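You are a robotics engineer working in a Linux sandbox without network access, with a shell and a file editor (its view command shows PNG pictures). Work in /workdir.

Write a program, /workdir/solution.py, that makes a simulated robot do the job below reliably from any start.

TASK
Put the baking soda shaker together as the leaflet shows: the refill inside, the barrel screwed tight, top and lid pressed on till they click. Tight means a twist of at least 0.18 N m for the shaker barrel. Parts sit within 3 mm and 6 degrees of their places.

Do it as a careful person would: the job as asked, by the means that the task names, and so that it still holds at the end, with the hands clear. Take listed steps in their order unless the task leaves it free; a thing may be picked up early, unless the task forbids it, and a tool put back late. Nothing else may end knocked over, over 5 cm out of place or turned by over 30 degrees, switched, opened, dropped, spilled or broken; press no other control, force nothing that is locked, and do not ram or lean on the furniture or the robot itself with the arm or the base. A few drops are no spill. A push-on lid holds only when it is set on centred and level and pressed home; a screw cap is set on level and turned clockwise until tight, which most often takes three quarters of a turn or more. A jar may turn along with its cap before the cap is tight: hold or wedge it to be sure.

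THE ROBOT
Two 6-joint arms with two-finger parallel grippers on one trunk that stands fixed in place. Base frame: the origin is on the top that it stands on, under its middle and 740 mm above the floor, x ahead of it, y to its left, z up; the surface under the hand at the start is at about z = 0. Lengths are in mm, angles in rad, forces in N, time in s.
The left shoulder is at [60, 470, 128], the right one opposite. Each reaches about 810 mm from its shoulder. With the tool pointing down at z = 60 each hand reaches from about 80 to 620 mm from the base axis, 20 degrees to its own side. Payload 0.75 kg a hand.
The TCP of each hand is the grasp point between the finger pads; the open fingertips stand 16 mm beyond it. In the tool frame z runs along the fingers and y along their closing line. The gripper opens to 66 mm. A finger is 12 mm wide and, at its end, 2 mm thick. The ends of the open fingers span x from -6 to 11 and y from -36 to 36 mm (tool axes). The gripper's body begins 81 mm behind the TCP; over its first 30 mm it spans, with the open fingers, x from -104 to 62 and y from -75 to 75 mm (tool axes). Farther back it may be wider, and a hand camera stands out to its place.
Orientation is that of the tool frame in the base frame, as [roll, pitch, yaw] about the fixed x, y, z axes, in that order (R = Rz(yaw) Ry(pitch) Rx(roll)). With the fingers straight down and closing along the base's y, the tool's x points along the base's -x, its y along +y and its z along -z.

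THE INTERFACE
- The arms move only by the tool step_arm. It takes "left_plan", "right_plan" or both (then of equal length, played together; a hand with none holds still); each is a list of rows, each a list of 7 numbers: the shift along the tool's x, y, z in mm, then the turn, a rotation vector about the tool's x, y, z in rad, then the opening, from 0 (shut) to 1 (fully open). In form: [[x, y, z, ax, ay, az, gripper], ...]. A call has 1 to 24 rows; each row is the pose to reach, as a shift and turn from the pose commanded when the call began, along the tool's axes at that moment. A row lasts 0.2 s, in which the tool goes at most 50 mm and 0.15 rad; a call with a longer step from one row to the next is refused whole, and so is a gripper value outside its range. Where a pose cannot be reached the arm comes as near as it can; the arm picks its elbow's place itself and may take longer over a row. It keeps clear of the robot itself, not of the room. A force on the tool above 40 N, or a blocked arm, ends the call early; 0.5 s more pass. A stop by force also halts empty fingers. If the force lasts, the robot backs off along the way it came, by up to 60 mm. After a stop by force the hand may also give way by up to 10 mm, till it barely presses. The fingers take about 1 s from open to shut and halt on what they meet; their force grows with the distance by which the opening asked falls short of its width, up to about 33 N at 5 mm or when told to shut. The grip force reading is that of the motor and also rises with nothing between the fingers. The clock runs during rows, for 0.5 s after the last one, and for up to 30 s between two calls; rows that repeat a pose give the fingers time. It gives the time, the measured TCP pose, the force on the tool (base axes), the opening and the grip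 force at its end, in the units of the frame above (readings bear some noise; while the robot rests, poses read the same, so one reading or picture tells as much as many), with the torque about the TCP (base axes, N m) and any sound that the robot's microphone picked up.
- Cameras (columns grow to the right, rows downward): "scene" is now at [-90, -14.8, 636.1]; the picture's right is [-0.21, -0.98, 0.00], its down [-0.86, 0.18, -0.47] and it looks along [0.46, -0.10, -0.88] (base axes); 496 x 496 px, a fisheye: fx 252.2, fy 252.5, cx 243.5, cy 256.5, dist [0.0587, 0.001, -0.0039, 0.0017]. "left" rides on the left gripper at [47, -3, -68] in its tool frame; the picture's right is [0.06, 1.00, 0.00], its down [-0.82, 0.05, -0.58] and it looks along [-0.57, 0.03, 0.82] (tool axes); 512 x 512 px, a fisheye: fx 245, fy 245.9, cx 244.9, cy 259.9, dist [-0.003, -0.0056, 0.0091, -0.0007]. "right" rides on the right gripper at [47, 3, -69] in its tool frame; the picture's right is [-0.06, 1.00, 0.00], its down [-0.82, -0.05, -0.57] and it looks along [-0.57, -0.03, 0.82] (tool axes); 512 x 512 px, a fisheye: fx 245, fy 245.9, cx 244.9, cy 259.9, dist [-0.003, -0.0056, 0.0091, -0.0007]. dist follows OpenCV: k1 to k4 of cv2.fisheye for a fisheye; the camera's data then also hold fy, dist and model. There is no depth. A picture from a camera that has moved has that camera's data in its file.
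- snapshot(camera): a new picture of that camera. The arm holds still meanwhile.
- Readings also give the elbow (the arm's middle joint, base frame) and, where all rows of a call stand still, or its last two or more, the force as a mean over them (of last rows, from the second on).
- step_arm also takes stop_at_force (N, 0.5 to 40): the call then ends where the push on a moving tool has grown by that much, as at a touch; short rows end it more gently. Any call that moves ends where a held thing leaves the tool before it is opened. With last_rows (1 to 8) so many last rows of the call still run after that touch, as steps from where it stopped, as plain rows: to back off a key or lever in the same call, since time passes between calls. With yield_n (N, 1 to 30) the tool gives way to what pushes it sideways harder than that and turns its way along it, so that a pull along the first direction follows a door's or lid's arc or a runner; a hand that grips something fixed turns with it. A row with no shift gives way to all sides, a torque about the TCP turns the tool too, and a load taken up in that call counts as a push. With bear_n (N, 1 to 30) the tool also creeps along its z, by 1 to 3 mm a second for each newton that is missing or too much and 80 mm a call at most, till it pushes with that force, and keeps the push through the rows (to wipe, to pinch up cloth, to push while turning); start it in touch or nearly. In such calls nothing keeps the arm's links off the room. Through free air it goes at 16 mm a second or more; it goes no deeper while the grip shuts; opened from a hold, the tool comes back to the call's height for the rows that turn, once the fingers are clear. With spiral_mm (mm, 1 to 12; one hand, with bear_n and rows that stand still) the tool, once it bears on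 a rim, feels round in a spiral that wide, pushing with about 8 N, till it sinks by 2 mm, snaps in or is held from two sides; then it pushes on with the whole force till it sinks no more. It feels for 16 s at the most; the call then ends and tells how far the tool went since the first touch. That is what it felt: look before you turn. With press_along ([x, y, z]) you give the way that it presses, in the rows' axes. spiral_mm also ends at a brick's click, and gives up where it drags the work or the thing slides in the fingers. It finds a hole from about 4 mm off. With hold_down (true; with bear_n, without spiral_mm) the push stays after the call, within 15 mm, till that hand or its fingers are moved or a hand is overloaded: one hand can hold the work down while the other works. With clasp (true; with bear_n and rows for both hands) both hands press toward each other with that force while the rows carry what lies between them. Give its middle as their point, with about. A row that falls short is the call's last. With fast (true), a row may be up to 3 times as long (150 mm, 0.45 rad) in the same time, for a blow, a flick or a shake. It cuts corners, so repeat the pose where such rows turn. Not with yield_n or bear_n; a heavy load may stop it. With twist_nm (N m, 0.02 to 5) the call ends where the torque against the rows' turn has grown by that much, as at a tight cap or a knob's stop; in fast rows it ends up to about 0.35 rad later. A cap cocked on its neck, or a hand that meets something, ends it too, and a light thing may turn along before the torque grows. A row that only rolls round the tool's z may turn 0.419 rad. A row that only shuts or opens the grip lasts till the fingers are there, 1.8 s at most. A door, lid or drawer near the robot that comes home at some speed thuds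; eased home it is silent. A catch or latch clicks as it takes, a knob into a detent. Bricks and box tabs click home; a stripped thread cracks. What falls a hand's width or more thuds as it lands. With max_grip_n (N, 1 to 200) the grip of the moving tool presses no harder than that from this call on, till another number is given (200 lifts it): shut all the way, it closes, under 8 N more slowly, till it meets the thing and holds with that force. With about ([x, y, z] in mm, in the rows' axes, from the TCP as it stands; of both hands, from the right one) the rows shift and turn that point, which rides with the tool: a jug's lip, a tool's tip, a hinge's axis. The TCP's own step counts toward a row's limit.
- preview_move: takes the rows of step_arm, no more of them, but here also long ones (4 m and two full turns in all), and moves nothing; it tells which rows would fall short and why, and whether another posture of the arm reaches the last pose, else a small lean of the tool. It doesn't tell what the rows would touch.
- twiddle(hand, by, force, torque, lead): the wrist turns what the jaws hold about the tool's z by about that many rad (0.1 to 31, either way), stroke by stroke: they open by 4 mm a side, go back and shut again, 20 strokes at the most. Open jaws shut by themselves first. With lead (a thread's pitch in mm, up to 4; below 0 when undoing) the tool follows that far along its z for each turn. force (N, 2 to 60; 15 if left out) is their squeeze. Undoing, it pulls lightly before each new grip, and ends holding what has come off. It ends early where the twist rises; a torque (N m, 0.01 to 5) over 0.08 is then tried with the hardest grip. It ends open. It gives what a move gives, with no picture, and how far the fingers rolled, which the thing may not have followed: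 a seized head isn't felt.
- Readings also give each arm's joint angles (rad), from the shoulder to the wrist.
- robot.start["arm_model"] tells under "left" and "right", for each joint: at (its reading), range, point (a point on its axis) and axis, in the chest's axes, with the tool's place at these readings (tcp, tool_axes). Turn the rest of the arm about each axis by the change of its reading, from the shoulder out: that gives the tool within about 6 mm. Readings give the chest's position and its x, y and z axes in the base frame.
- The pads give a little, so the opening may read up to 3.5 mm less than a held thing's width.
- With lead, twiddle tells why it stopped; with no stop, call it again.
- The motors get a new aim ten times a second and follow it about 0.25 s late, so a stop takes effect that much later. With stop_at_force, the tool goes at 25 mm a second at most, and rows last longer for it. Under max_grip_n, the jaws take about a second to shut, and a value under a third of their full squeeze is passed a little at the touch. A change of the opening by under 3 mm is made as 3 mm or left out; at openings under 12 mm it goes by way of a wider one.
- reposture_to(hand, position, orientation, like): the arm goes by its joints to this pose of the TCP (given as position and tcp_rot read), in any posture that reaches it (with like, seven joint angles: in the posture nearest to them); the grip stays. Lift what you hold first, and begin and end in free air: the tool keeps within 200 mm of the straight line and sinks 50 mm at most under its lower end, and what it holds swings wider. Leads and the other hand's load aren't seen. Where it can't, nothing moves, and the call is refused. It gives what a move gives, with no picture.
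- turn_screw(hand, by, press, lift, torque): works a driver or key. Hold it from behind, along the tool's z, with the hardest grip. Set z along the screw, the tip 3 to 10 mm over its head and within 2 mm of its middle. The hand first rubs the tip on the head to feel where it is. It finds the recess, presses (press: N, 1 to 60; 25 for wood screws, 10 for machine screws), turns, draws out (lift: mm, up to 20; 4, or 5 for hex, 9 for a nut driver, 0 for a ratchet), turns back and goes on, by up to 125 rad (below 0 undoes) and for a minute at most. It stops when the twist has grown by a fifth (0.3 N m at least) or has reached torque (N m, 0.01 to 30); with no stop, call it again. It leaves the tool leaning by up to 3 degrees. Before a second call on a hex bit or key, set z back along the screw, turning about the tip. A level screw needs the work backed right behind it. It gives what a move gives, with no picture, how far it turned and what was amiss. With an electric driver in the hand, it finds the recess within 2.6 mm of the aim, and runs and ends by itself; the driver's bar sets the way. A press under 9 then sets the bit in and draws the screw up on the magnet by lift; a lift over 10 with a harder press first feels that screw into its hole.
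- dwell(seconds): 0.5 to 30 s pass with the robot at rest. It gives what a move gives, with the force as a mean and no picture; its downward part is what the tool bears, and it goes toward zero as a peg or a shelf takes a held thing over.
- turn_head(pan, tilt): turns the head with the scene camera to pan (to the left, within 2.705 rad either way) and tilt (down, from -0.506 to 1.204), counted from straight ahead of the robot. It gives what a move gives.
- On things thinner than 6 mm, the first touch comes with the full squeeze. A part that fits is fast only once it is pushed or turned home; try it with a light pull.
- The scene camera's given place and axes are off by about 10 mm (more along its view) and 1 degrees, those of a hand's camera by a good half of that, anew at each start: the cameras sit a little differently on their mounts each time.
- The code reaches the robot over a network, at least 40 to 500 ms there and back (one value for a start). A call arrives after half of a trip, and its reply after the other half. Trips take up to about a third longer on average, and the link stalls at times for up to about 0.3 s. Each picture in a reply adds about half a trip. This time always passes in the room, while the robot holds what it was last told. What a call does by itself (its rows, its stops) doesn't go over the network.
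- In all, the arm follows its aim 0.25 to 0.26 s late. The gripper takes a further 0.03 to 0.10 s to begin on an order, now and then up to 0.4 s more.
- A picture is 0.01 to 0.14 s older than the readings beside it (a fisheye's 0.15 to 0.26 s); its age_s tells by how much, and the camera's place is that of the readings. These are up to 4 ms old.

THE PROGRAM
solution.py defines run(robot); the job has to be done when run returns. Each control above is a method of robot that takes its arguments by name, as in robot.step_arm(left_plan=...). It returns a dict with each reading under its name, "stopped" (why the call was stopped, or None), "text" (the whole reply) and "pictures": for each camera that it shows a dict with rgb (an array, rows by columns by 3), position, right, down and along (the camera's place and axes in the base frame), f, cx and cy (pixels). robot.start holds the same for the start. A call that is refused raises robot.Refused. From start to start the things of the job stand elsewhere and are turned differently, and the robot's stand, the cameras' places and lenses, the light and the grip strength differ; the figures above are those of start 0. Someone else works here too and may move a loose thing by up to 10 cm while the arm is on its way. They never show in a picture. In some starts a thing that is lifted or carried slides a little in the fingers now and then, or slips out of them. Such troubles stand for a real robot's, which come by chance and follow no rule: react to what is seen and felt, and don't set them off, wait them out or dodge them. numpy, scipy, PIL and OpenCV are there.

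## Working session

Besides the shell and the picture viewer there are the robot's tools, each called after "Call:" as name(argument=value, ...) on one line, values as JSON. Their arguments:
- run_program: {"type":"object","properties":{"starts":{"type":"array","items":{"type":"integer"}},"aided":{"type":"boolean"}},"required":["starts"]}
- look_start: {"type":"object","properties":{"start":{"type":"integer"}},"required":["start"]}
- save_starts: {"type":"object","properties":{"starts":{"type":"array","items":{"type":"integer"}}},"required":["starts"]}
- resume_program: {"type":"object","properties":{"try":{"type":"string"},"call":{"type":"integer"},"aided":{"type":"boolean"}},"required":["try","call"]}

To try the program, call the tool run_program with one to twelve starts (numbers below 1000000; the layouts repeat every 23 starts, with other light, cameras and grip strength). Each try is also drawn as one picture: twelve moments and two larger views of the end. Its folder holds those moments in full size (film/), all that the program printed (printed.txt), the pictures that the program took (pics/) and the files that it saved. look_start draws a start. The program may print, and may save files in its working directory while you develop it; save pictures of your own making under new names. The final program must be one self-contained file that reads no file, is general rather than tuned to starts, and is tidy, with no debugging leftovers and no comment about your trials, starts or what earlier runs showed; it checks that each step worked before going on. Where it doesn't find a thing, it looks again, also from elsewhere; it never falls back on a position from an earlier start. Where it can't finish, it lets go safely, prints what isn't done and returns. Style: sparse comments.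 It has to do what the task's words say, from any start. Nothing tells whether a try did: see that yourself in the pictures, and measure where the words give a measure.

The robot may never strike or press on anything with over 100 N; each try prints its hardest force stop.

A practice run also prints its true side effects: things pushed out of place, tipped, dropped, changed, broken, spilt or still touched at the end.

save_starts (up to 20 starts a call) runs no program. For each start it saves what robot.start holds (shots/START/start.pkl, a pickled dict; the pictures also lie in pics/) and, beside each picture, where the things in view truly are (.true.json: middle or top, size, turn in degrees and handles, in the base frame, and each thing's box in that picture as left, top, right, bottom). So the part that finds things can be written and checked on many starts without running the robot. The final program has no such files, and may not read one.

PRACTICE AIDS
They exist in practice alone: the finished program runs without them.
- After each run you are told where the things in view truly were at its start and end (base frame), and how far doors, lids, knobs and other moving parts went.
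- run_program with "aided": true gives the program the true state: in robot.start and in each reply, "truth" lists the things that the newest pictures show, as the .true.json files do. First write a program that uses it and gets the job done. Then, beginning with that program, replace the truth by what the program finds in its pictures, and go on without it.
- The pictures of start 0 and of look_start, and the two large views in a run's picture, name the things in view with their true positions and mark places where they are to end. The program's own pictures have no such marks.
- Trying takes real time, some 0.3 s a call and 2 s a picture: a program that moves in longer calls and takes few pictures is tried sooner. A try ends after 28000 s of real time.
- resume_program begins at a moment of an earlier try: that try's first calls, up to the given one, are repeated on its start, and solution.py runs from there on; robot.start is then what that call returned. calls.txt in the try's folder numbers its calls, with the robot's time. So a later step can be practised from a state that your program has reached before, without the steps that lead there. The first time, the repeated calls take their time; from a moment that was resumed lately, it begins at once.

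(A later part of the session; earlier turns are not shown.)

```bash
cd /workdir && sed -n 860,1310p solution.py
```

```text
        self.odds = {name: free * np.float32(np.clip(np.log(value / other), -3, 3)) for name, value in likely.items()}

    def spots(self, name):
        """The pixels round which the picture looks most like the part."""
        odds = np.max([self.odds[key] for key in (name, 'hollow', 'barrel')], 0) if name == 'cup' else self.odds[name]
        likeness = cv2.GaussianBlur(np.maximum(odds, 0), (0, 0), 6)
        rows, columns = np.nonzero((likeness == cv2.dilate(likeness, np.ones((9, 9), np.uint8))) & (likeness > 0.15))
        return np.column_stack([columns, rows])[np.argsort(-likeness[rows, columns])[:12]]

    def score(self, bodies, reach):
        """The evidence for the bodies at the best shift within reach, and the pixel of the first one's middle there."""
        middle = self.view.pixel(bodies[0].middle)
        x, y = np.round(middle).astype(int)
        half = int(self.view.focal[0] * (60 if len(bodies) == 1 else 105) / norm(bodies[0].middle - self.view.eye))
        if not all(half + reach <= value < len(self.rays) - half - reach for value in (x, y)):
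            return 0, 0, middle
        rays = self.rays[y - half:y + half + 1, x - half:x + half + 1]
        depths = np.array([body.cast(self.view.eye, rays, 0.4) for body in bodies])
        covered = np.isfinite(depths).any(0)
        wide, near = (cv2.dilate(np.uint8(covered), cv2.getStructuringElement(cv2.MORPH_ELLIPSE, (size, size)))
                      for size in (9, 3))
        total = 0
        for body, depth in zip(bodies, depths):
            shown = covered & (depth == depths.min(0))
            masks = {body.name: shown}
            if body.name == 'cup':
                surface = self.view.eye + rays * np.minimum(depth, 1e4)[..., None]
                hollow = (norm(across(surface - body.foot, body.axis)) < 23.6) | ((surface - body.foot) @ body.axis < 0)
                masks = {'cup': shown & ~hollow, 'hollow': shown & hollow}
            for name, mask in masks.items():
                odds = self.odds[name][y - half - reach:y + half + reach + 1, x - half - reach:x + half + reach + 1]
                within = cv2.matchTemplate(odds, np.float32(mask), cv2.TM_CCORR)
                around = cv2.matchTemplate(np.maximum(odds, 0), np.float32(wide - near), cv2.TM_CCORR)
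                total = total + within - around * 0.8 * mask.sum() / covered.sum()
        edges = [visible_edges(self.view, body, bodies, 36) for body in bodies]
        points, tangents, weights = (np.concatenate(column) for column in zip(*edges))
        if len(points) < 10:
            return 0, 0, middle
        contrast = self.view.edge_sums(*self.view.normals(points, tangents), weights, reach)
        _, best, _, shift = cv2.minMaxLoc(total / (3 * covered.sum()) + 15 * contrast)
        return best, covered.sum(), middle + shift - reach

    def fit(self, place, count, spot):
        """Slides the part that place(point) sets down till it explains the picture round a pixel best."""
        point = np.array([300.0, 0, 0])
        for reach in (12, 3, 0):
            for _ in range(2):
                middle, ray = place(point).middle, self.view.ray(spot)
                point = point + self.view.eye + ray * (middle[2] - self.view.eye[2]) / ray[2] - middle
            body = place(point)
            bodies = stack_on(body, count) if body.name == 'cup' else [body]
            if reach:
                score, area, spot = self.score(bodies, reach)
        return (score - 0.12 * (body.axis[2] < 0.5)) * self.board.bears(body), area, bodies

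    def places(self, name, count):
        yield partial(self.board.stand, name)
        yield partial(self.board.lean, name)
        if SHAPES[name].height > 25 and (name != 'cup' or count == 1):
            for yaw in np.arange(0, np.pi if name in ('refill', 'band') else 2 * np.pi, np.pi / 8):
                yield partial(self.board.lay, name, yaw=yaw)
            if name in self.fallen and name not in EITHER_END:
                yield lambda point: self.board.stand(name, point).inverted().from_other_end()

    def clash(self, bodies, others):
        sight = bodies[0].middle + np.linspace(0, 140, 15)[:, None] * unit(self.view.eye - bodies[0].middle)
        return any((other.distance(sight) < np.r_[18, np.zeros(14)]).any() for other in others)

    def find(self, names, count, doubted, cup=None):
        """The named parts as far as they are seen, the cup with the first count parts. Doubted places weigh less."""
        choices = [(0.0, [stack_on(cup, count)] if cup else [])]
        for name in names[bool(cup):]:
            options = []
            for spot in self.spots(name):
                fits = [self.fit(place, count, spot) for place in self.places(name, count)]
                score, area, bodies = max(fits, key=lambda fit: fit[0])
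                doubts = sum(body.name == name and norm(body.middle - bodies[0].middle) < 20 for body in doubted)
                score -= 0.65 + 0.25 * doubts
                options += [(score * area, bodies)] * int(score > 0)
            choices += [(total + gain, taken + [bodies]) for total, taken in choices for gain, bodies in options
                        if not any(self.clash(bodies, other) or self.clash(other, bodies) for other in taken)]
            choices = sorted(choices, key=lambda choice: -choice[0])[:60]
        return {bodies[0].name: bodies[0] for bodies in choices[0][1]}


# Side play of the parts in the shaker, and for each the parts that it has to pass, with the height of its foot there.
PLAY = {'cup': 0.01, 'refill': 1.0, 'seal': 0.8, 'barrel': 0.2, 'band': 0.8, 'sieve': 0.8, 'top': 0.2, 'lid': 0.2}
GATES = {'refill': [('cup', 58, 2.0)], 'seal': [('refill', 82, 1.8), ('cup', 58, 0.8)],
         'barrel': [('refill', 87, 3.0), ('refill', 74, 1.8), ('cup', 58, 1.0)], 'band': [('barrel', 106, 1.5)],
         'sieve': [('barrel', 106, 2.0)], 'top': [('sieve', 113.6, 1.0)], 'lid': [('top', 124.8, 1.0)]}
# Where a hand looks at the cup from: its roll, its shifts back and aside, and the gap under its fingertips.
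VIEWPOINTS = ((-1.5, 15, 0, 35), (-1.5, 55, 0, 12), (0, 0, 0, 8), (0, 75, 0, 5), (0, 45, 40, 25), (0, 45, -40, 25),
              (0, 40, 0, 70), (1.5, 0, 0, 15), (1.5, 50, 0, 15))
PAST_REFILL = 43.4
THREAD_START = 54.0
COLLAR = 12.7
TWIST = 0.21
ROLL = 2.8
SNAPPING = ('top', 'lid')
MAST_LEAN = 0.12
PAD = 2.0
MEETING = np.array([380.0, 0.0, 220.0])
FINGERTIPS = Body('cup', np.array([PAD, 0.0, TIP]), -UP)


@cache
def hand_points(opening=OPEN):
    fingers = [[x, side * y, TIP - t] for t in np.linspace(0, 97, 12) for x in (-6 - 0.32 * t, 2, 11 + 0.15 * t)
               for y in (opening / 2 + 1, min(opening / 2 + 3 + 0.45 * t, 75)) for side in (1, -1)]
    body = [[x, y, z] for x in np.linspace(-104, 62, 12) for y in np.linspace(-75, 75, 11) for z in (-81, -115)]
    camera = [[x, y, -52] for x in np.linspace(28, 76, 5) for y in np.linspace(-25, 25, 5)]
    return np.array(fingers + body + camera)


def grip_point(body, R):
    return body.at(body.hold.height) - R @ [0 if body.name == 'barrel' else PAD, 0, TIP - body.hold.depth]


def hover_point(body, R, gap):
    p = grip_point(body, R)
    return p - R[:, 2] * (TIP - ((body.hull() - p) @ R[:, 2]).min() + gap)


def lift(body):
    return (32 if body.axis[2] > 0.5 else 85) * UP


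def grip_turns(body, bearing):
    """Ways to turn a hand for a grip, with their costs. A part is taken by its top if it can then be stood up."""
    if body.axis[2] > 0.5:
        tilt = swing(UP, body.axis)
        return [(tilt @ downward(bearing + roll) @ rot([0, lean, 0]), 2 * abs(roll) + 50 * abs(lean))
                for roll in np.arange(-2.6, 2.61, 0.2) for lean in (0, -0.3, 0.3, -0.5, 0.5)]
    if body.axis[2] < -0.5 or not (body.upturned or body.shape.height > 50):
        return []
    level = unit(np.cross(UP, body.axis))
    leans = {1.1: 20, 1.35: 21, 1.57: 23} if body.upturned else {0.8: 1.5, 0.95: 0, 1.1: 1.5, 1.57: 45}
    ways = [(-rot(-level * lean) @ body.axis, y, cost) for lean, cost in leans.items() for y in (level, -level)]
    turns = [(np.column_stack([np.cross(y, z), y, z]), cost) for z, y, cost in ways]
    # The other hand has more room if the camera is not on the side of the free end.
    return [(R, cost + 15 * (body.upturned and R[:, 0] @ body.axis < 0)) for R, cost in turns]


def by_label(view, refill):
    """A lying refill the right way round: the green bar of its label marks its lower end."""
    up = unit(across(view.eye - refill.middle, refill.axis))
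    turns = np.linspace(-1.25, 1.25, 25)[:, None]
    arc = refill.shape.radius * (np.cos(turns) * up + np.sin(turns) * np.cross(refill.axis, up))
    heights = np.arange(4.0, 17)[:, None, None]
    ends = refill.at(heights) + arc, refill.at(refill.shape.height - heights) + arc
    foot, top = (np.percentile(np.log(view.sample(view.pixel(end)) + 8) @ [-1, 1, 0], 95) for end in ends)
    return replace(refill, upturned=bool(top > foot))


class Job:
    def __init__(self, robot):
        self.robot = robot
        self.arms = [Arm(robot, side) for side in ('left', 'right')]
        self.board, self.parts = None, {}
        self.doubted, self.missed, self.fallen = [], [], set()
        self.held = None
        self.cup, self.site, self.count = None, None, 0
        self.tight = False

    @property
    def stack(self):
        return stack_on(self.cup, self.count)

    @property
    def load(self):
        return self.held or FINGERTIPS

    @property
    def carried(self):
        return self.arm.from_tool(self.load)

    @property
    def snapped(self):
        return any('snap' in arm.heard for arm in self.arms)

    # Getting about

    def outline(self, opening=None):
        hand = hand_points(opening or round(self.arm.width))
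        return hand if self.held is None else np.vstack([hand, self.held.hull()])

    def room(self, p, R, without=None):
        """Distance of the hand, and of what it holds, from everything but the top that the parts stand on."""
        local = self.outline(without and without.hold.opening)
        points = local @ R.T + p
        bodies = [body for body in [*self.parts.values(), *self.stack] if not without or body.name != without.name]
        gaps = [body.distance(points).min() for body in bodies if norm((body.middle - p)[:2]) < 260]
        x, y, z = points.T
        mast = np.hypot(x + MAST_LEAN * z, y) - np.interp(z, [40, 60], [56, 45])
        feet = np.hypot(x - SHOULDERS[0, 0], abs(y) - SHOULDERS[0, 1]) - np.interp(z, [25, 45], [110, 70])
        return min(z[local[:, 2] < -50].min() - BOARD_TOP, mast.min(), feet.min(), *gaps)

    def routes(self, p, R, goal):
        """Joint paths from over the hand's place to over the pose: higher and higher, straight or roundabout."""
        arm = self.arm
        for height in range(50, 260, 20):
            first, last = np.r_[arm.p[:2], max(arm.p[2], height)], np.r_[p[:2], max(p[2], height)]
            start = arm.inverse(first, arm.R, arm.q)
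            middle, hub = (first + last) / 2, np.array([260.0, 230.0 * arm.sign, max(first[2], last[2])])
            if not arm.allows(start, 0.0):
                continue
            for stops in [], [(middle + 90 * unit(middle * [1, 1, 0]), 0.5)], [(hub, 0.0), (hub, 1.0)]:
                path = [start]
                for point, share in [*stops, (last, 1.0)]:
                    leg = arm.line(point, R, 45, path[-1], start + (goal - start) * share)
                    if leg is None:
                        break
                    path += list(leg[1:])
                else:
                    yield first, np.array(path)
            end = arm.inverse(last, R, goal)
            if arm.allows(end, 0.0):
                yield first, np.linspace(start, end, 60)

    def travel(self, p, R):
        """Rises as far as needed, crosses over and comes down to the pose."""
        arm, local = self.arm, self.outline()
        goal = arm.posture(p, R, 0.05)
        if goal is None:
            raise Failed(f'the {arm.side} hand cannot reach {np.round(p)}')
        best = np.inf, None, None
        for first, path in self.routes(p, R, goal):
            poses = [arm.forward(q)[:2] for q in path]
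            heights = [(local @ turn[2]).min() + place[2] - BOARD_TOP for place, turn in poses]
            rooms = np.minimum([self.room(*pose) for pose in poses], heights)
            crowding = (np.maximum(22 - rooms, 0) ** 2).sum()
            if rooms.min() > min(0, rooms[0] - 2) and crowding + 2 * len(path) + first[2] / 2 < best[0]:
                best = crowding + 2 * len(path) + first[2] / 2, first, path
                if crowding < 5:
                    break
        _, first, path = best
        if path is None:
            raise Failed(f'no free way to {np.round(p)}')
        if first[2] > arm.p[2] + 3:
            arm.move(first, step=25)
        if not arm.follow(np.vstack([arm.q, path[1:]]), rest=1):
            raise Failed(f'the {arm.side} hand was stopped on its way')
        arm.move(p, R)

    def park(self):
        arm = self.arm
        if norm(arm.p - arm.home) > 30:
            self.travel(arm.home, downward(0.0))
        arm.jump(arm.posture(arm.home, downward(0.0)))

    def use(self, arm):
        if arm is not self.arm:
            self.park()
            self.arm = arm

    # Finding the parts

    def wake(self):
        """Brings both hands out of the scene camera's way, and finds their cameras' places."""
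        for arm in self.arms:
            for shift in (0, 60, -60):
                arm.jump(arm.posture(arm.home + [shift, 0, 0], downward(0.0)))
                if arm.calibrate():
                    break
            else:
                raise Failed(f'the {arm.side} camera does not show the fingers')

    def overviews(self):
        self.park()
        for pan in np.roll([0.0, 0.6, -0.6], len(self.doubted)):
            self.robot.turn_head(pan=float(pan), tilt=1.2)
            view = View(self.robot.snapshot(camera='scene')['pictures']['scene'])
            fits = view.align(*plate_edges(), 3.0) > 0.6
            if fits:
                self.board = find_board(view) or self.board
                if self.board:
                    yield view
        for arm in self.arms if self.board and self.held is None else []:
            self.use(arm)
            self.travel(np.array([290.0, 170.0 * arm.sign, 270.0]), downward(0.0))
            yield arm.look()

    def survey(self, wanted):
        """Looks over the table, from more places if needed, till the cup and the wanted part are found."""
        names = [name for name in ['cup', *ORDER[max(self.count, 1):]] if self.held is None or name != self.held.name]
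        found = {}
        for view in self.overviews():
            survey = Survey(view, self.board, self.fallen)
            seen = survey.find(names, max(self.count, 1), self.doubted, found.get('cup'))
            found = seen | found if 'cup' in seen or 'cup' not in names else {}
            if all(name in found for name in names if name in ('cup', wanted)):
                self.parts = found
                self.cup = found.pop('cup') if self.count else None
                return
        self.doubted = []
        self.fallen.add(wanted)
        raise Failed(f'the {wanted} or the cup is nowhere to be seen')

    def find(self, guesses, shift, tilt, view=None):
        """The part that the hand sees near one of the guesses; if it is not close by, the search is widened."""
        view, screens = view or self.arm.look(), [body for body in self.stack if body.name != guesses[0].name]
        for spreads in [(shift, tilt)] + [(8, 4)] * (shift < 8):
            fit = search(view, guesses, *spreads, screens=screens)
            if fit.match > 0.4:
                return fit.body
        raise Failed(f'the {fit.body.name} is not where it was')

    # Picking up and putting down

    def best_grip(self, part):
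        """The part as seen from the end to take it by, the hand to take it with, and how to turn that hand."""
        edge = self.board.outward(part.middle) * (-48 < self.board.inside(part.middle) < 8)
        options = []
        for arm, body in product(self.arms, (part, part.from_other_end())):
            for R, cost in grip_turns(body, arm.bearing(body.foot)):
                p = grip_point(body, R)
                room = self.room(p, R, body)
                cost += 25 * abs(R[:, 1] @ edge) + 40 * abs(R[2, 1]) + 0.03 * norm(p - arm.shoulder)
                cost += 12 * sum(side == arm.side and norm(p - p0) < 25 and norm(rotvec(R0.T @ R)) < 0.7
                                 for side, p0, R0 in self.missed)
                options.append((min(room, 22) + 2 * min(room, 8) - cost, room, body, arm, R))
        for _, room, body, arm, R in sorted(options, key=lambda option: -option[0]):
            ends = grip_point(body, R), hover_point(body, R, 45), grip_point(body, R) + lift(body)
            if min(room + 3, self.room(ends[1], R, body)) > 0 and all(arm.posture(p, R) is not None for p in ends):
                return body, arm, R
        raise Failed(f'no way to grip the {part.name}')

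    def recognise(self, planned):
        """The part as the hand over it sees it: level or leaning, and after a fall lying or standing either way up."""
        name, view, guesses = planned.name, self.arm.look(), [planned]
        places = [self.board.stand, self.board.lean] if planned.axis[2] > 0.5 or name in self.fallen else []
        if name in self.fallen and planned.shape.height > 25:
            yaws = np.arctan2(planned.axis[1], planned.axis[0]) + np.arange(-3, 5) * np.pi / 8
            places += [partial(self.board.lay, yaw=yaw) for yaw in yaws]
        for other in (place(name, planned.middle) for place in places):
            if self.board.bears(other) and angle(other.axis, planned.axis) > 5:
                other = other.moved((planned.middle - other.middle) * [1, 1, 0])
                guesses.append(replace(other, upturned=planned.upturned))
        if name in self.fallen and name not in EITHER_END:
            guesses += [guess.inverted() for guess in guesses]
        self.doubted.append(planned)
        body = self.find(guesses, 8, 4, view)
        self.doubted.pop()
        return by_label(view, body) if name == 'refill' and body.axis[2] < 0.5 else body

    def approach(self, name):
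        """Brings a hand over a part, and gives the part as that hand sees it, and how to turn the hand for the grip."""
        for _ in range(4):
            planned, arm, R = self.best_grip(self.parts[name])
            self.use(arm)
            self.travel(hover_point(planned, R, 35), R)
            self.missed.append((arm.side, grip_point(planned, R), R))
            body = self.recognise(planned)
            if angle(body.axis, planned.axis) < 9 and body.upturned == planned.upturned:
                break
            self.parts[name] = body.moved((planned.middle - body.middle) * [1, 1, 0])
            self.missed.pop()
        return body, swing(planned.axis, body.axis) @ R

    def grasp(self, body, R):
        """Steers the fingers round a part, or into it, by the hand's camera, and grips it."""
        arm, hold = self.arm, body.hold
        arm.grip = hold.opening / OPEN
        for gap in (10, 6):
            arm.settle(hover_point(body, R, gap), R, side=1.0 if gap < 10 else 9, height=4)
            axis, body = body.axis, self.find([body], 2, 2)
            R = swing(axis, body.axis) @ R
        slack = min(0.5 + hold.depth / 4, 2.5)
        for _ in range(4):
            arm.settle(grip_point(body, R), R, side=1.3, height=slack, tries=2, step=6, free=False)
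            body = self.find([body], 1.2, 1)
            miss = (grip_point(body, arm.R) - arm.p) @ arm.R
            if (abs(miss) < [1.5, 1.2, slack]).all():
                break
        arm.set_grip(hold.closing, hold.force)
        # The fingers widen toward the hand, so their opening tells how deep they are in the seal.
        for _ in range(2 if body.name == 'seal' else 0):
            shallow = min(arm.width - hold.width, 2)
            if abs(shallow) > 1.1:
                arm.set_grip(hold.opening)
                arm.settle(arm.p + shallow * R[:, 2], R, side=1.3, height=0.6, free=False)
                arm.set_grip(hold.closing)
        held = arm.to_tool(body)
        pinched = held.at(hold.height)
        self.held = held.moved(-pinched * [0, 1, 0], swing(held.axis, unit(held.axis * [1, 0, 1])), pinched)

    def pick(self, name):
        body, R = self.approach(name)
        self.grasp(body, R)
        del self.parts[name]
        self.arm.move(self.arm.p + lift(body), step=10)
        self.see_held(self.arm.look(), 1.5)
        self.missed = []
        if body.upturned:
            self.hand_over()

    def meeting(self, taker):
        """The pose in which to offer the held part's free end, and the turn of the hand that takes it."""
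        giver, way = self.arm, np.array([0.0, self.arm.sign, 0.0])
        turns = rot(np.outer(np.arange(12) * np.pi / 6, way))
        body = replace(self.held, foot=MEETING, axis=way).from_other_end()
        offers = [self.carry_pose(MEETING, way, R) for R in turns @ self.carry_pose(MEETING, way, downward(0.0))[1]]
        takes = [(grip_point(body, R), R) for R in turns @ swing(UP, -way) @ downward(0.0)]

        def rated(arm, poses):
            for p, R in poses:
                q = arm.posture(p, R)
                if q is not None and arm.posture(p - 70 * R[:, 2], R) is not None:
                    yield min(self.room(p, R), 20) - 2 * abs(q[5]) - 6 * abs(q[3]), hand_points() @ R.T + p, (p, R)
        options = [(a + b + 3 * min(norm(one[:, None] - other).min(), 25), offer, take[1])
                   for (a, one, offer), (b, other, take) in product(rated(giver, offers), rated(taker, takes))]
        if not options:
            raise Failed(f'no way to hand the {body.name} over')
        return max(options, key=lambda option: option[0])[1:]

    def hand_over(self):
        """Turns the held part end for end by passing it to the other hand."""
        giver = self.arm
        taker = self.arms[giver is self.arms[0]]
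        offer, R = self.meeting(taker)
        self.travel(*offer)
        self.see_held(giver.look(), 1.5)
        body = self.carried.from_other_end()
        keeper, kept, leaver, opening = giver, self.held, taker, body.hold.opening
        self.arm, self.held = taker, None
        try:
            for gap in (45, 25):
                self.travel(hover_point(body, R, gap), R)
                axis, body = body.axis, self.find([body.moved(shift * body.axis) for shift in (0, -14, 14)], 10, 6)
                R = swing(axis, body.axis) @ R
            self.grasp(body, R)
            if not body.hold.holds(taker.width):
                raise Failed(f'the {taker.side} hand missed the {body.name}')
            keeper, kept, leaver, opening = taker, self.held, giver, OPEN
        finally:
            self.arm, self.held = leaver, None
            with suppress(Failed):
                leaver.set_grip(opening)
                leaver.move(leaver.p - 70 * leaver.R[:, 2], step=10, free=False)
                self.park()
            self.arm, self.held = keeper, kept
        self.see_held(taker.look(), 1.5)

    def see_held(self, view, size, screens=()):
        """Updates the held part's place in the hand; if it has slid or swung far, the search is widened."""
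        arm, hold = self.arm, self.held.hold
        pivot = self.carried.at(hold.height)
        for size, swings in ((size, [0]), (3, [0] if hold.inside else np.arange(-1.2, 1.3, 0.2))):
            guesses = [self.carried.moved(0, rot(arm.R[:, 1] * turn), pivot) for turn in swings]
            tilt = 0.05 if hold.inside and size < 3 else size * np.array([0.3, 1.4, 0.1])
```

```bash
cd /workdir && sed -n 1310,1755p solution.py
```

```text
            tilt = 0.05 if hold.inside and size < 3 else size * np.array([0.3, 1.4, 0.1])
            fit = search(view, guesses, size * np.array([1, 0.2, 1.4]), tilt, screens=screens, R=arm.R, pivot=pivot)
            if fit.match > 0.42:
                break
        if not hold.holds(arm.width) or fit.match < 0.3:
            raise Dropped(f'the {self.held.name} is no longer in the fingers')
        self.held = arm.to_tool(fit.body)

    def carry_pose(self, foot, axis, R):
        R = swing(R @ self.load.axis, axis) @ R
        return foot - R @ self.load.foot, R

    def free_spot(self, site):
        """A place on the board for the held part, clear of the others and of where the shaker is built."""
        spots = np.stack(np.meshgrid(np.arange(200, 460, 15), np.arange(-440, 441, 15), [BOARD_TOP]), -1).reshape(-1, 3)
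        gaps = [norm((spots - other.middle)[:, :2]) for other in self.parts.values()]
        room = np.minimum(np.min([*gaps, norm((spots - site)[:, :2]) - 40], 0), 115)
        reach = norm((spots - self.arm.shoulder)[:, :2])
        score = room - 0.08 * norm(spots - self.carried.middle) - np.maximum(abs(reach - 360) - 110, 0)
        return spots[np.argmax(score - 1000 * (self.board.inside(spots) < 50))]

    def put_down(self, spot):
        """Stands the held part on the spot, or lays it there if it was taken crosswise."""
        arm, held = self.arm, self.held
        lying = held.shape.height > 25 and angle(held.axis, -UP) > (45 if held.upturned else 75)
        options = []
        for R in map(downward, np.arange(-np.pi, np.pi, 0.2)):
            axis = unit(across(R @ held.axis, UP)) if lying else UP
            rest = replace(held, foot=spot + lying * (held.shape.radius * UP - held.shape.height / 2 * axis), axis=axis)
            p, R = self.carry_pose(rest.foot, axis, R)
            q = arm.posture(p, R)
            if q is not None and all(arm.posture(p + 60 * way, R) is not None for way in (UP, -R[:, 2])):
                options.append((min(self.room(p, R), 25) - 2 * abs(q[5]) - 4 * abs(q[3]), rest, p, R))
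        if not options:
            raise Failed(f'no way to put the {held.name} down')
        _, rest, p, R = max(options, key=lambda option: option[0])
        spare = max(3 - self.room(p, R), 0) * UP
        self.travel(p + spare + 25 * UP, R)
        self.see_held(arm.look(), 1.5)
        p, R = self.carry_pose(rest.foot + spare, rest.axis, R)
        arm.move(p + 8 * UP, R, step=8)
        for _ in range(3):
            height = arm.p[2]
            arm.move(p - 2 * UP, R, step=3, free=False)
            if arm.p[2] < p[2] + 1.5 or arm.p[2] > height - 1:
                break
        body = self.carried
        self.release(held.hold.opening, [body], 20)
        self.parts[held.name] = rest.moved((body.foot - rest.foot) * [1, 1, 0])

    def set_aside(self):
        self.put_down(self.free_spot(self.cup.foot if self.cup else self.site))

    def release(self, opening, bodies, gap):
        """Lets go, and draws the fingers back till they are clear of the bodies."""
        arm, held, self.held = self.arm, self.held, None
        hold = held.hold
        arm.set_grip(opening)
        back = TIP - min(((body.hull() - arm.p) @ arm.R[:, 2]).min() for body in bodies) + gap
        arm.move(arm.p - max(back, 0) * arm.R[:, 2], step=10, free=False)
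        if hold.inside and opening > hold.opening:
            arm.set_grip(hold.width + 4)
            if hold.holds(arm.width):
                self.held = held
                raise Failed(f'the {held.name} stays on the fingers')

    # The place for the shaker

    def clearances(self, site):
        return {name: norm((body.middle - site)[:2]) - (90 if name in ORDER[1:4] else 122)
                for name, body in self.parts.items() if name != 'cup'}

    def choose_site(self):
        """A place on the board that both hands reach, with few parts in the way."""
        best = np.inf, None
        for x in range(200, 301, 10):
            for y in range(-60, 61, 10):
                site = np.array([x, y, BOARD_TOP])
                reach = max(norm((site - arm.shoulder)[:2]) for arm in self.arms)
                gaps = self.clearances(site).values()
                room = min([15] + [gap for gap in gaps if gap >= 0])
                cost = 40 * sum(gap < 0 for gap in gaps) + 0.2 * reach - 0.3 * room
                if reach < 525 and self.board.inside(site) > 42 and cost < best[0]:
                    best = cost, site
        if best[1] is None:
            raise Failed('there is no place to build the shaker')
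        return best[1]

    def tune(self, arm):
        """Looks at the standing cup from all round, to learn the errors of this arm's readings."""
        self.use(arm)
        sightings, cup, bearing = [], self.cup, arm.bearing(self.cup.foot)
        for roll, back, side, gap in VIEWPOINTS:
            R = downward(bearing + roll * arm.sign)
            p = cup.top + R @ [back, side, -TIP - gap]
            if arm.posture(p, R) is not None and self.room(p, R, cup) > 12:
                (arm.move if sightings else self.travel)(p, R)
                fit = search(arm.look(), [cup], *((6, 2.5) if sightings else (8, 4)))
                if fit.match > 0.48:
                    cup = fit.body
                    sightings.append((arm.q, arm.to_tool(cup)))
        if len(sightings) < 4 or not arm.tune(sightings, self.cup):
            raise Failed(f'the {arm.side} camera does not make out the cup')

    def set_cup(self):
        if not self.count:
            self.site = self.choose_site()
            for name, gap in self.clearances(self.site).items():
                if gap < 0:
                    self.pick(name)
                    self.set_aside()
            if norm(self.parts['cup'].foot - self.site) > 8 or 'cup' in self.fallen:
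                self.pick('cup')
                self.put_down(self.site)
            self.survey('cup')
            if norm(self.parts['cup'].top - self.site - SHAPES['cup'].height * UP) > 20:
                raise Failed('the cup does not stand where it was put')
            self.cup, self.count = self.parts.pop('cup'), 1
            self.site = self.cup.foot
        for arm in self.arms[::-1]:
            if not arm.tuned:
                self.tune(arm)

    # Building it

    def see_stack(self, view, shift, loose=None):
        """Updates the shaker's place. A loose part, one that is not on its seat, is taken as a screen."""
        self.cup = Body('cup', self.cup.top * [1, 1, 0] + BOARD_TOP * UP, UP)
        stack = [body for body in self.stack if loose is None or body.name != loose.name]
        own = [(PLAY[body.name], 0.4 * (body.name != 'cup') + 0.01, 0.2) for body in stack]
        for size in (shift, 6):
            fit = locate(view, stack, [size, size, 0.7], 0.4, [loose] if loose else [], own=own)
            if fit.match > 0.33:
                self.cup = fit.bodies[0]
                return {body.name: body.top for body in fit.bodies}
        raise Failed('the shaker is not where it was')

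    def level(self, body):
        return (body.foot - self.cup.foot) @ self.cup.axis

    def summit(self, bodies):
        return max(((body.hull() - self.cup.foot) @ self.cup.axis).max() for body in bodies)

    def lower(self, centre, level, **options):
        """Brings the held part's foot, or the bare fingertips, in line with centre, to a level over the cup's foot."""
        foot = centre + self.cup.axis * (level - (centre - self.cup.foot) @ self.cup.axis)
        self.arm.move(*self.carry_pose(foot, unit(self.cup.axis + UP), self.arm.R), lever=self.load.foot[2], **options)

    def thread(self, centres, target, level, play):
        """Centres the held part just over the target and lowers it, again and again till it has entered."""
        arm, goal, blocked = self.arm, level + 4, 0
        for _ in range(16):
            self.lower(centres[target], goal, step=12 if goal > level else 3, free=False)
            view = arm.look()
            self.see_held(view, 0.6, self.stack)
            centres = self.see_stack(view, 0.6, self.carried)
            gap, off = self.level(self.carried) - level, across(self.carried.foot - centres[target], self.cup.axis)
            if gap < -2.2 and norm(off) < play + 3:
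                return centres
            blocked += level + gap > goal + 3.5
            if blocked > 4:
                break
            if goal > level and gap > 1.5:
                arm.learn()
            if goal > level:
                goal = level + (-4.5 if norm(off) < play + 0.5 else 3)
            else:
                goal = level + (gap - 5 if norm(off) < 0.7 * play and goal > level - 5 else 3)
        self.fallen.add(self.held.name)
        raise Failed(f'the {self.held.name} does not go over the {target}')

    def sink(self):
        """Lowers the held part till it, or the fingertips in it, come to rest."""
        name, centre = self.held.name, self.carried.foot
        floor = THREAD_START if name == 'barrel' else self.held.shape.seat
        if HOLDS[name].inside:
            floor = GATES[name][-1][1] + TIP - self.held.foot[2] + 1.5
        for _ in range(5):
            level = self.level(self.carried)
            if level < floor + 1:
                break
            self.lower(centre, max(level - 25, floor - 1), step=4, free=False)
            if self.level(self.carried) > level - 1:
                break

    def insert(self, name):
        """Takes a part and sets it on or into the shaker. The barrel also gets its first turn."""
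        for _ in range(3):
            self.pick(name)
            if angle(self.held.axis, -UP) < 12 and (name != 'seal' or self.arm.width > PAST_REFILL + 1.3):
                break
            self.set_aside()
        else:
            raise Failed(f'the {name} does not sit well in the fingers')
        arm, height = self.arm, self.summit(self.stack)
        p, R = self.carry_pose(self.cup.at(height + 14), UP, downward(arm.bearing(self.cup.foot) + 1.8 * arm.sign))
        self.travel(p - 50 * R[:, 0], R)
        view = arm.look()
        self.see_held(view, 1.5)
        centres = self.see_stack(view, 3, self.carried)
        self.lower(centres[GATES[name][0][0]], height + 10)
        for gate in GATES[name]:
            centres = self.thread(centres, *gate)
        self.sink()
        body = self.carried
        if name == 'barrel':
            self.count = ORDER.index(name) + 1
            self.turn(14)
        self.release(PAST_REFILL if name == 'seal' else HOLDS[name].opening, [body, *self.stack], 10)
        self.count = ORDER.index(name) + 1
        return body

    def upright_posture(self):
        """Joint angles that keep the hand's load at its level, upright and over the middle of the cup."""
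        q = self.arm.inverse(*self.carry_pose(self.cup.at(self.level(self.carried)), UP, self.arm.R), self.arm.q)
        if q is None:
            raise Failed('the shaker is out of reach')
        return q

    def turn(self, push):
        """One clockwise stroke, bearing down so that the cup stays put. True if the twist rose as at a tight thread."""
        arm, q = self.arm, self.upright_posture()
        arm.follow([arm.q, q, q, q], push * np.array([0, 0.5, 1]))
        tight = stopped = False
        while not tight and arm.sign * arm.q[5] > 0.25 - ROLL:
            rolls = arm.sign * np.arange(arm.sign * arm.q[5], -ROLL, -0.14)[:10]
            stopped = not arm.follow([np.r_[q[:5], roll] for roll in rolls], push, twist_nm=TWIST)
            tight = 'torque grew' in arm.reply['text'] or arm.torque[2] > TWIST + 0.1
            if stopped and not tight:
                raise Failed('the hand was stopped while turning the barrel')
        arm.follow([arm.q] * 4, [0, 0, 0] if stopped else push * np.array([0.6, 0.3, 0]))
        return tight

    def screw(self, barrel):
        """Turns the barrel stroke by stroke, gripping it just over its collar, till the twist rises at its seat."""
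        arm = self.arm
        for stroke in range(7):
            R = downward(arm.bearing(barrel.foot) + ROLL)
            self.travel(hover_point(barrel, R, 8), R)
            barrel = self.find([barrel], 2, 1)
            arm.settle(grip_point(barrel, R), R, side=2, height=4, step=10)
            barrel = self.find([barrel], 1.5, 1)
            arm.settle(barrel.at(COLLAR + TIP + 4.5), R, height=1.5, step=10)
            arm.set_grip(0)
            if not barrel.hold.holds(arm.width):
                raise Failed('the barrel is not between the fingers')
            self.held = Body('barrel', arm.to_tool(barrel).foot * UP, -UP)
            self.cup = Body('cup', self.carried.foot * [1, 1, 0] + self.cup.foot * UP, UP)
            self.tight = self.turn(26 if stroke < 4 else 33)
            barrel = self.carried
            self.release(OPEN, [barrel], 10)
            if self.tight:
                return
        raise Failed('the barrel does not get tight')

    def press(self, body, firm):
        """Pushes a part home with the fingertips on its top. A ring that is askew gets one of them on its high side."""
        arm, name, shape = self.arm, body.name, body.shape
        ring, askew = HOLDS[name].inside, angle(body.axis, self.cup.axis) > 5
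        mouth, clear = GATES[name][-1][1], self.summit([body, *self.stack])
        opening, floor = 14, shape.seat + shape.height
        if ring:
            opening = shape.tubes[0][0] + shape.radius - (3.4 if askew else 2.4)
        if ring and askew:
            if self.summit([body]) > mouth + 3:
                opening, floor = opening - 2.5, mouth
            bearing = arm.bearing(self.cup.foot)
            roll = (np.arctan2(body.axis[1], body.axis[0]) - bearing) % np.pi - np.pi / 2
            self.travel(*self.carry_pose(self.cup.at(clear + 10), UP, downward(bearing + roll)))
        elif norm(across(self.carried.foot - self.cup.foot, UP)) > 10:
            self.travel(*self.carry_pose(self.cup.at(clear + 10), UP, arm.R))
        arm.set_grip(opening)
        for _ in range(8):
            self.lower(self.cup.foot, max(self.summit([body]), mouth) + 4, step=10)
            if ring:
                self.see_stack(arm.look(), 0.8, body)
            off = across(self.carried.foot - self.cup.foot, self.cup.axis)
            if norm(off) < (0.9 if ring else 2):
                break
        self.lower(self.cup.foot, self.summit([body]) - 2, step=3, free=False)
        last, level = 0, np.inf
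        for push in (12, 18, 24, 29, 34, 38, 42) if name in SNAPPING else (10, 14, 18, 22, 26, 29, 32, 35):
            if not arm.follow([self.upright_posture()] * 5, np.linspace(last, push, 4), rest=1):
                push = 0
                break
            last, before, level = push, level, self.level(self.carried)
            # A part that does not yield to a firm push is home, askew, or missed by a fingertip.
            stalled = push >= firm and level > before - 1
            if self.snapped if name in SNAPPING else stalled or level < floor + 1.5:
                break
        arm.follow([arm.q] * 5, np.linspace(push, 0, 5)[1:])
        if ring:
            arm.set_grip(OPEN)
        self.lower(self.carried.foot, clear + 10, step=10, free=False)

    def side_view(self, roll):
        arm = self.arm
        R = downward(arm.bearing(self.cup.foot) + roll * arm.sign)
        arm.grip = 1.0
        self.travel(self.cup.at(self.summit(self.stack) + 8 + TIP) + 75 * R[:, 0], R)
        view = arm.look()
        self.see_stack(view, 3)
        return view

    def see_seal(self):
        """Finds the seal by its colour. It takes two sides to tell its tilt from its height."""
        tints = []
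        for roll in (1.6, 0):
            view = self.side_view(roll)
            *below, seated = self.stack
            tints.append(Tint(view, seated.moved(8 * UP), below))
            tints[-1].eye = view.eye - seated.top
        leans = [np.eye(3)] + [rot(0.2 * rot(UP * turn)[:, 0]) for turn in np.arange(8) * np.pi / 4]
        body = fit_tints(tints, [Body('seal', rise * UP, lean @ UP) for rise in range(-8, 11, 2) for lean in leans])
        return Fit([body.moved(seated.top)], min(tint.share(body) for tint in tints) - 0.25, 0)

    def inspect(self, name):
        """Looks at the shaker from the side, and gives the pose of the part that was put on last."""
        if name == 'seal':
            fit = self.see_seal()
        else:
            view = self.side_view(0)
            *below, seated = self.stack
            rises = np.arange(0, GATES[name][-1][1] - seated.shape.seat + 1, 6)
            fit = search(view, [seated.moved(rise * seated.axis) for rise in rises], 2, 2, screens=below)
        if fit.match < 0.38 or norm(across(fit.body.middle - self.cup.foot, self.cup.axis)) > 4:
            self.count -= 1
            raise Failed(f'the {name} is not on the shaker')
        return fit.body

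    def add(self, name):
        fresh = name not in ORDER[:self.count]
        body = self.insert(name) if fresh else None
        for firm in (22, 22, 26, 29, 35, 35):
            if name == 'barrel' and body:
                self.screw(body)
            elif body and (name in SNAPPING or name == 'seal' or not fresh):
                self.press(body, firm)
            fresh, body = False, self.inspect(name)
            proud = self.summit([body]) - body.shape.seat - body.shape.height
            if name == 'barrel':
                done = proud < 0.9 and self.tight
            elif name in SNAPPING:
                done = proud < 4.5 and self.snapped
            else:
                done = proud < (4.5 if name == 'seal' else 3)
            if done:
                return
        raise Failed(f'the {name} does not go home')

    def back_off(self, error):
        """Gets the hand clear after a mishap. A part lost over the shaker counts as put on, till it is inspected."""
        arm = self.arm
        if self.held and (isinstance(error, Dropped) or self.held.name in ORDER[:self.count]):
            lost, self.held = self.carried, None
            self.fallen.add(lost.name)
            if self.count and lost.name == ORDER[self.count] and norm((lost.foot - self.cup.foot)[:2]) < 15:
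                self.count += 1
            arm.set_grip(PAST_REFILL if lost.name == 'seal' else lost.hold.opening)
        near = [body for body in [*self.parts.values(), *self.stack] if norm((body.middle - arm.p)[:2]) < 120]
        lowest = (self.outline() @ arm.R[2]).min() + arm.p[2]
        rise = max([BOARD_TOP + 30] + [body.hull()[:, 2].max() for body in near]) + 15 - lowest
        for way in (unit(UP - arm.R[:, 2]), UP) if rise > 0 else ():
            with suppress(Failed):
                arm.move(arm.p + rise * way, step=10, free=False)
                break
        if self.held is None:
            arm.set_grip(OPEN)

    def seal_clings(self):
        """Whether the parked hand sees so much red round a fingertip that the seal must hang on it."""
        self.park()
        view = self.arm.look()
        tips = [Body('seal', np.array([PAD, side * OPEN / 2, TIP]), -UP) for side in (1, -1)]
        reds = [(Tint(view, self.arm.from_tool(tip)).values > 0).sum() for tip in tips]
        return max(reds) > 260

    def wipe(self, depth):
        """Brings the seal down on the board, and closes the fingers there to draw them off it."""
        arm, spot = self.arm, self.free_spot(self.cup.foot) + TIP * UP
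        R = downward(arm.bearing(spot))
        self.fallen.add('seal')
        self.travel(spot + 150 * UP, R)
        arm.move(spot + 70 * UP, R)
        with suppress(Dropped):
            arm.move(spot - depth * UP, R, step=5, free=False)
            arm.set_grip(20)
        arm.set_grip(PAST_REFILL)
        arm.move(spot + 70 * UP, R, step=10, free=False)
        arm.set_grip(OPEN)

    def wipe_off_seal(self):
        for arm in self.arms:
            self.use(arm)
            for depth in (0, 3, 6):
                if not self.seal_clings():
                    break
                self.wipe(depth)

    def step(self, name):
        """Does one step of the leaflet, taking stock and trying again after each mishap."""
        error = None
        for arm in self.arms:
            arm.heard = ''
        for _ in range(7):
            try:
                if error:
                    self.back_off(error)
                    if name == 'seal' and self.cup and not self.held:
                        self.wipe_off_seal()
                if error or name not in self.parts:
                    self.survey(name)
                if self.held:
                    self.set_aside()
                if self.count == 1 and norm(self.cup.foot - self.site) > 25:
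                    self.parts['cup'], self.cup, self.count = self.cup, None, 0
                self.set_cup()
                if name != 'cup':
                    self.add(name)
                return
            except (Failed, ValueError, self.robot.Refused) as mishap:
                error = mishap
        raise error

    def give_up(self, error):
        """Sets down what is held and takes the hand away, as far as each of these can be done."""
        with suppress(Exception):
            self.back_off(error)
        with suppress(Exception):
            if self.held:
                self.set_aside()
        with suppress(Exception):
            self.park()


def run(robot):
    job, todo = Job(robot), list(ORDER)
    try:
        job.wake()
        while todo:
            job.step(todo[0])
            todo.pop(0)
        job.park()
    except Exception as error:
        job.give_up(error)
        print(f'Stopped: {error}. Not done: {", ".join(todo) or "parking the hand"}.')
```

```bash
cd /workdir && ls runs/073_start168 && head -20 runs/073_start168/calls.txt && wc -l runs/073_start168/calls.txt && cat dev/probe.py
```

```text
calls.txt
film
film.png
pics
printed.txt
solution.py
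1 1.9 s reposture_to
2 2.2 s snapshot
3 4.4 s reposture_to
4 4.6 s snapshot
5 5.8 s reposture_to
6 7.2 s turn_head
7 7.4 s snapshot
8 15.0 s step_arm
9 16.1 s step_arm
10 16.4 s snapshot
11 18.1 s step_arm
12 18.4 s snapshot
13 19.7 s step_arm
14 20.7 s step_arm
15 20.9 s snapshot
16 22.4 s step_arm
17 22.6 s snapshot
18 24.8 s step_arm
19 25.8 s step_arm
20 27.3 s step_arm
557 runs/073_start168/calls.txt
def run(robot):
    s = robot.start
    print({k: v for k, v in s.items() if k.startswith(('left', 'right', 'time', 'stopped')) and 'elbow' not in k})
    print([l for l in s['text'].split('\n') if not l.startswith(('left', 'right', 'chest', 'head', 'time'))])
    for cam in ('left', 'right', 'scene'):
        r = robot.snapshot(camera=cam)
    print([(t['name'], t['centre'], t['tilt'], t['yaw']) for t in r['truth']])
```

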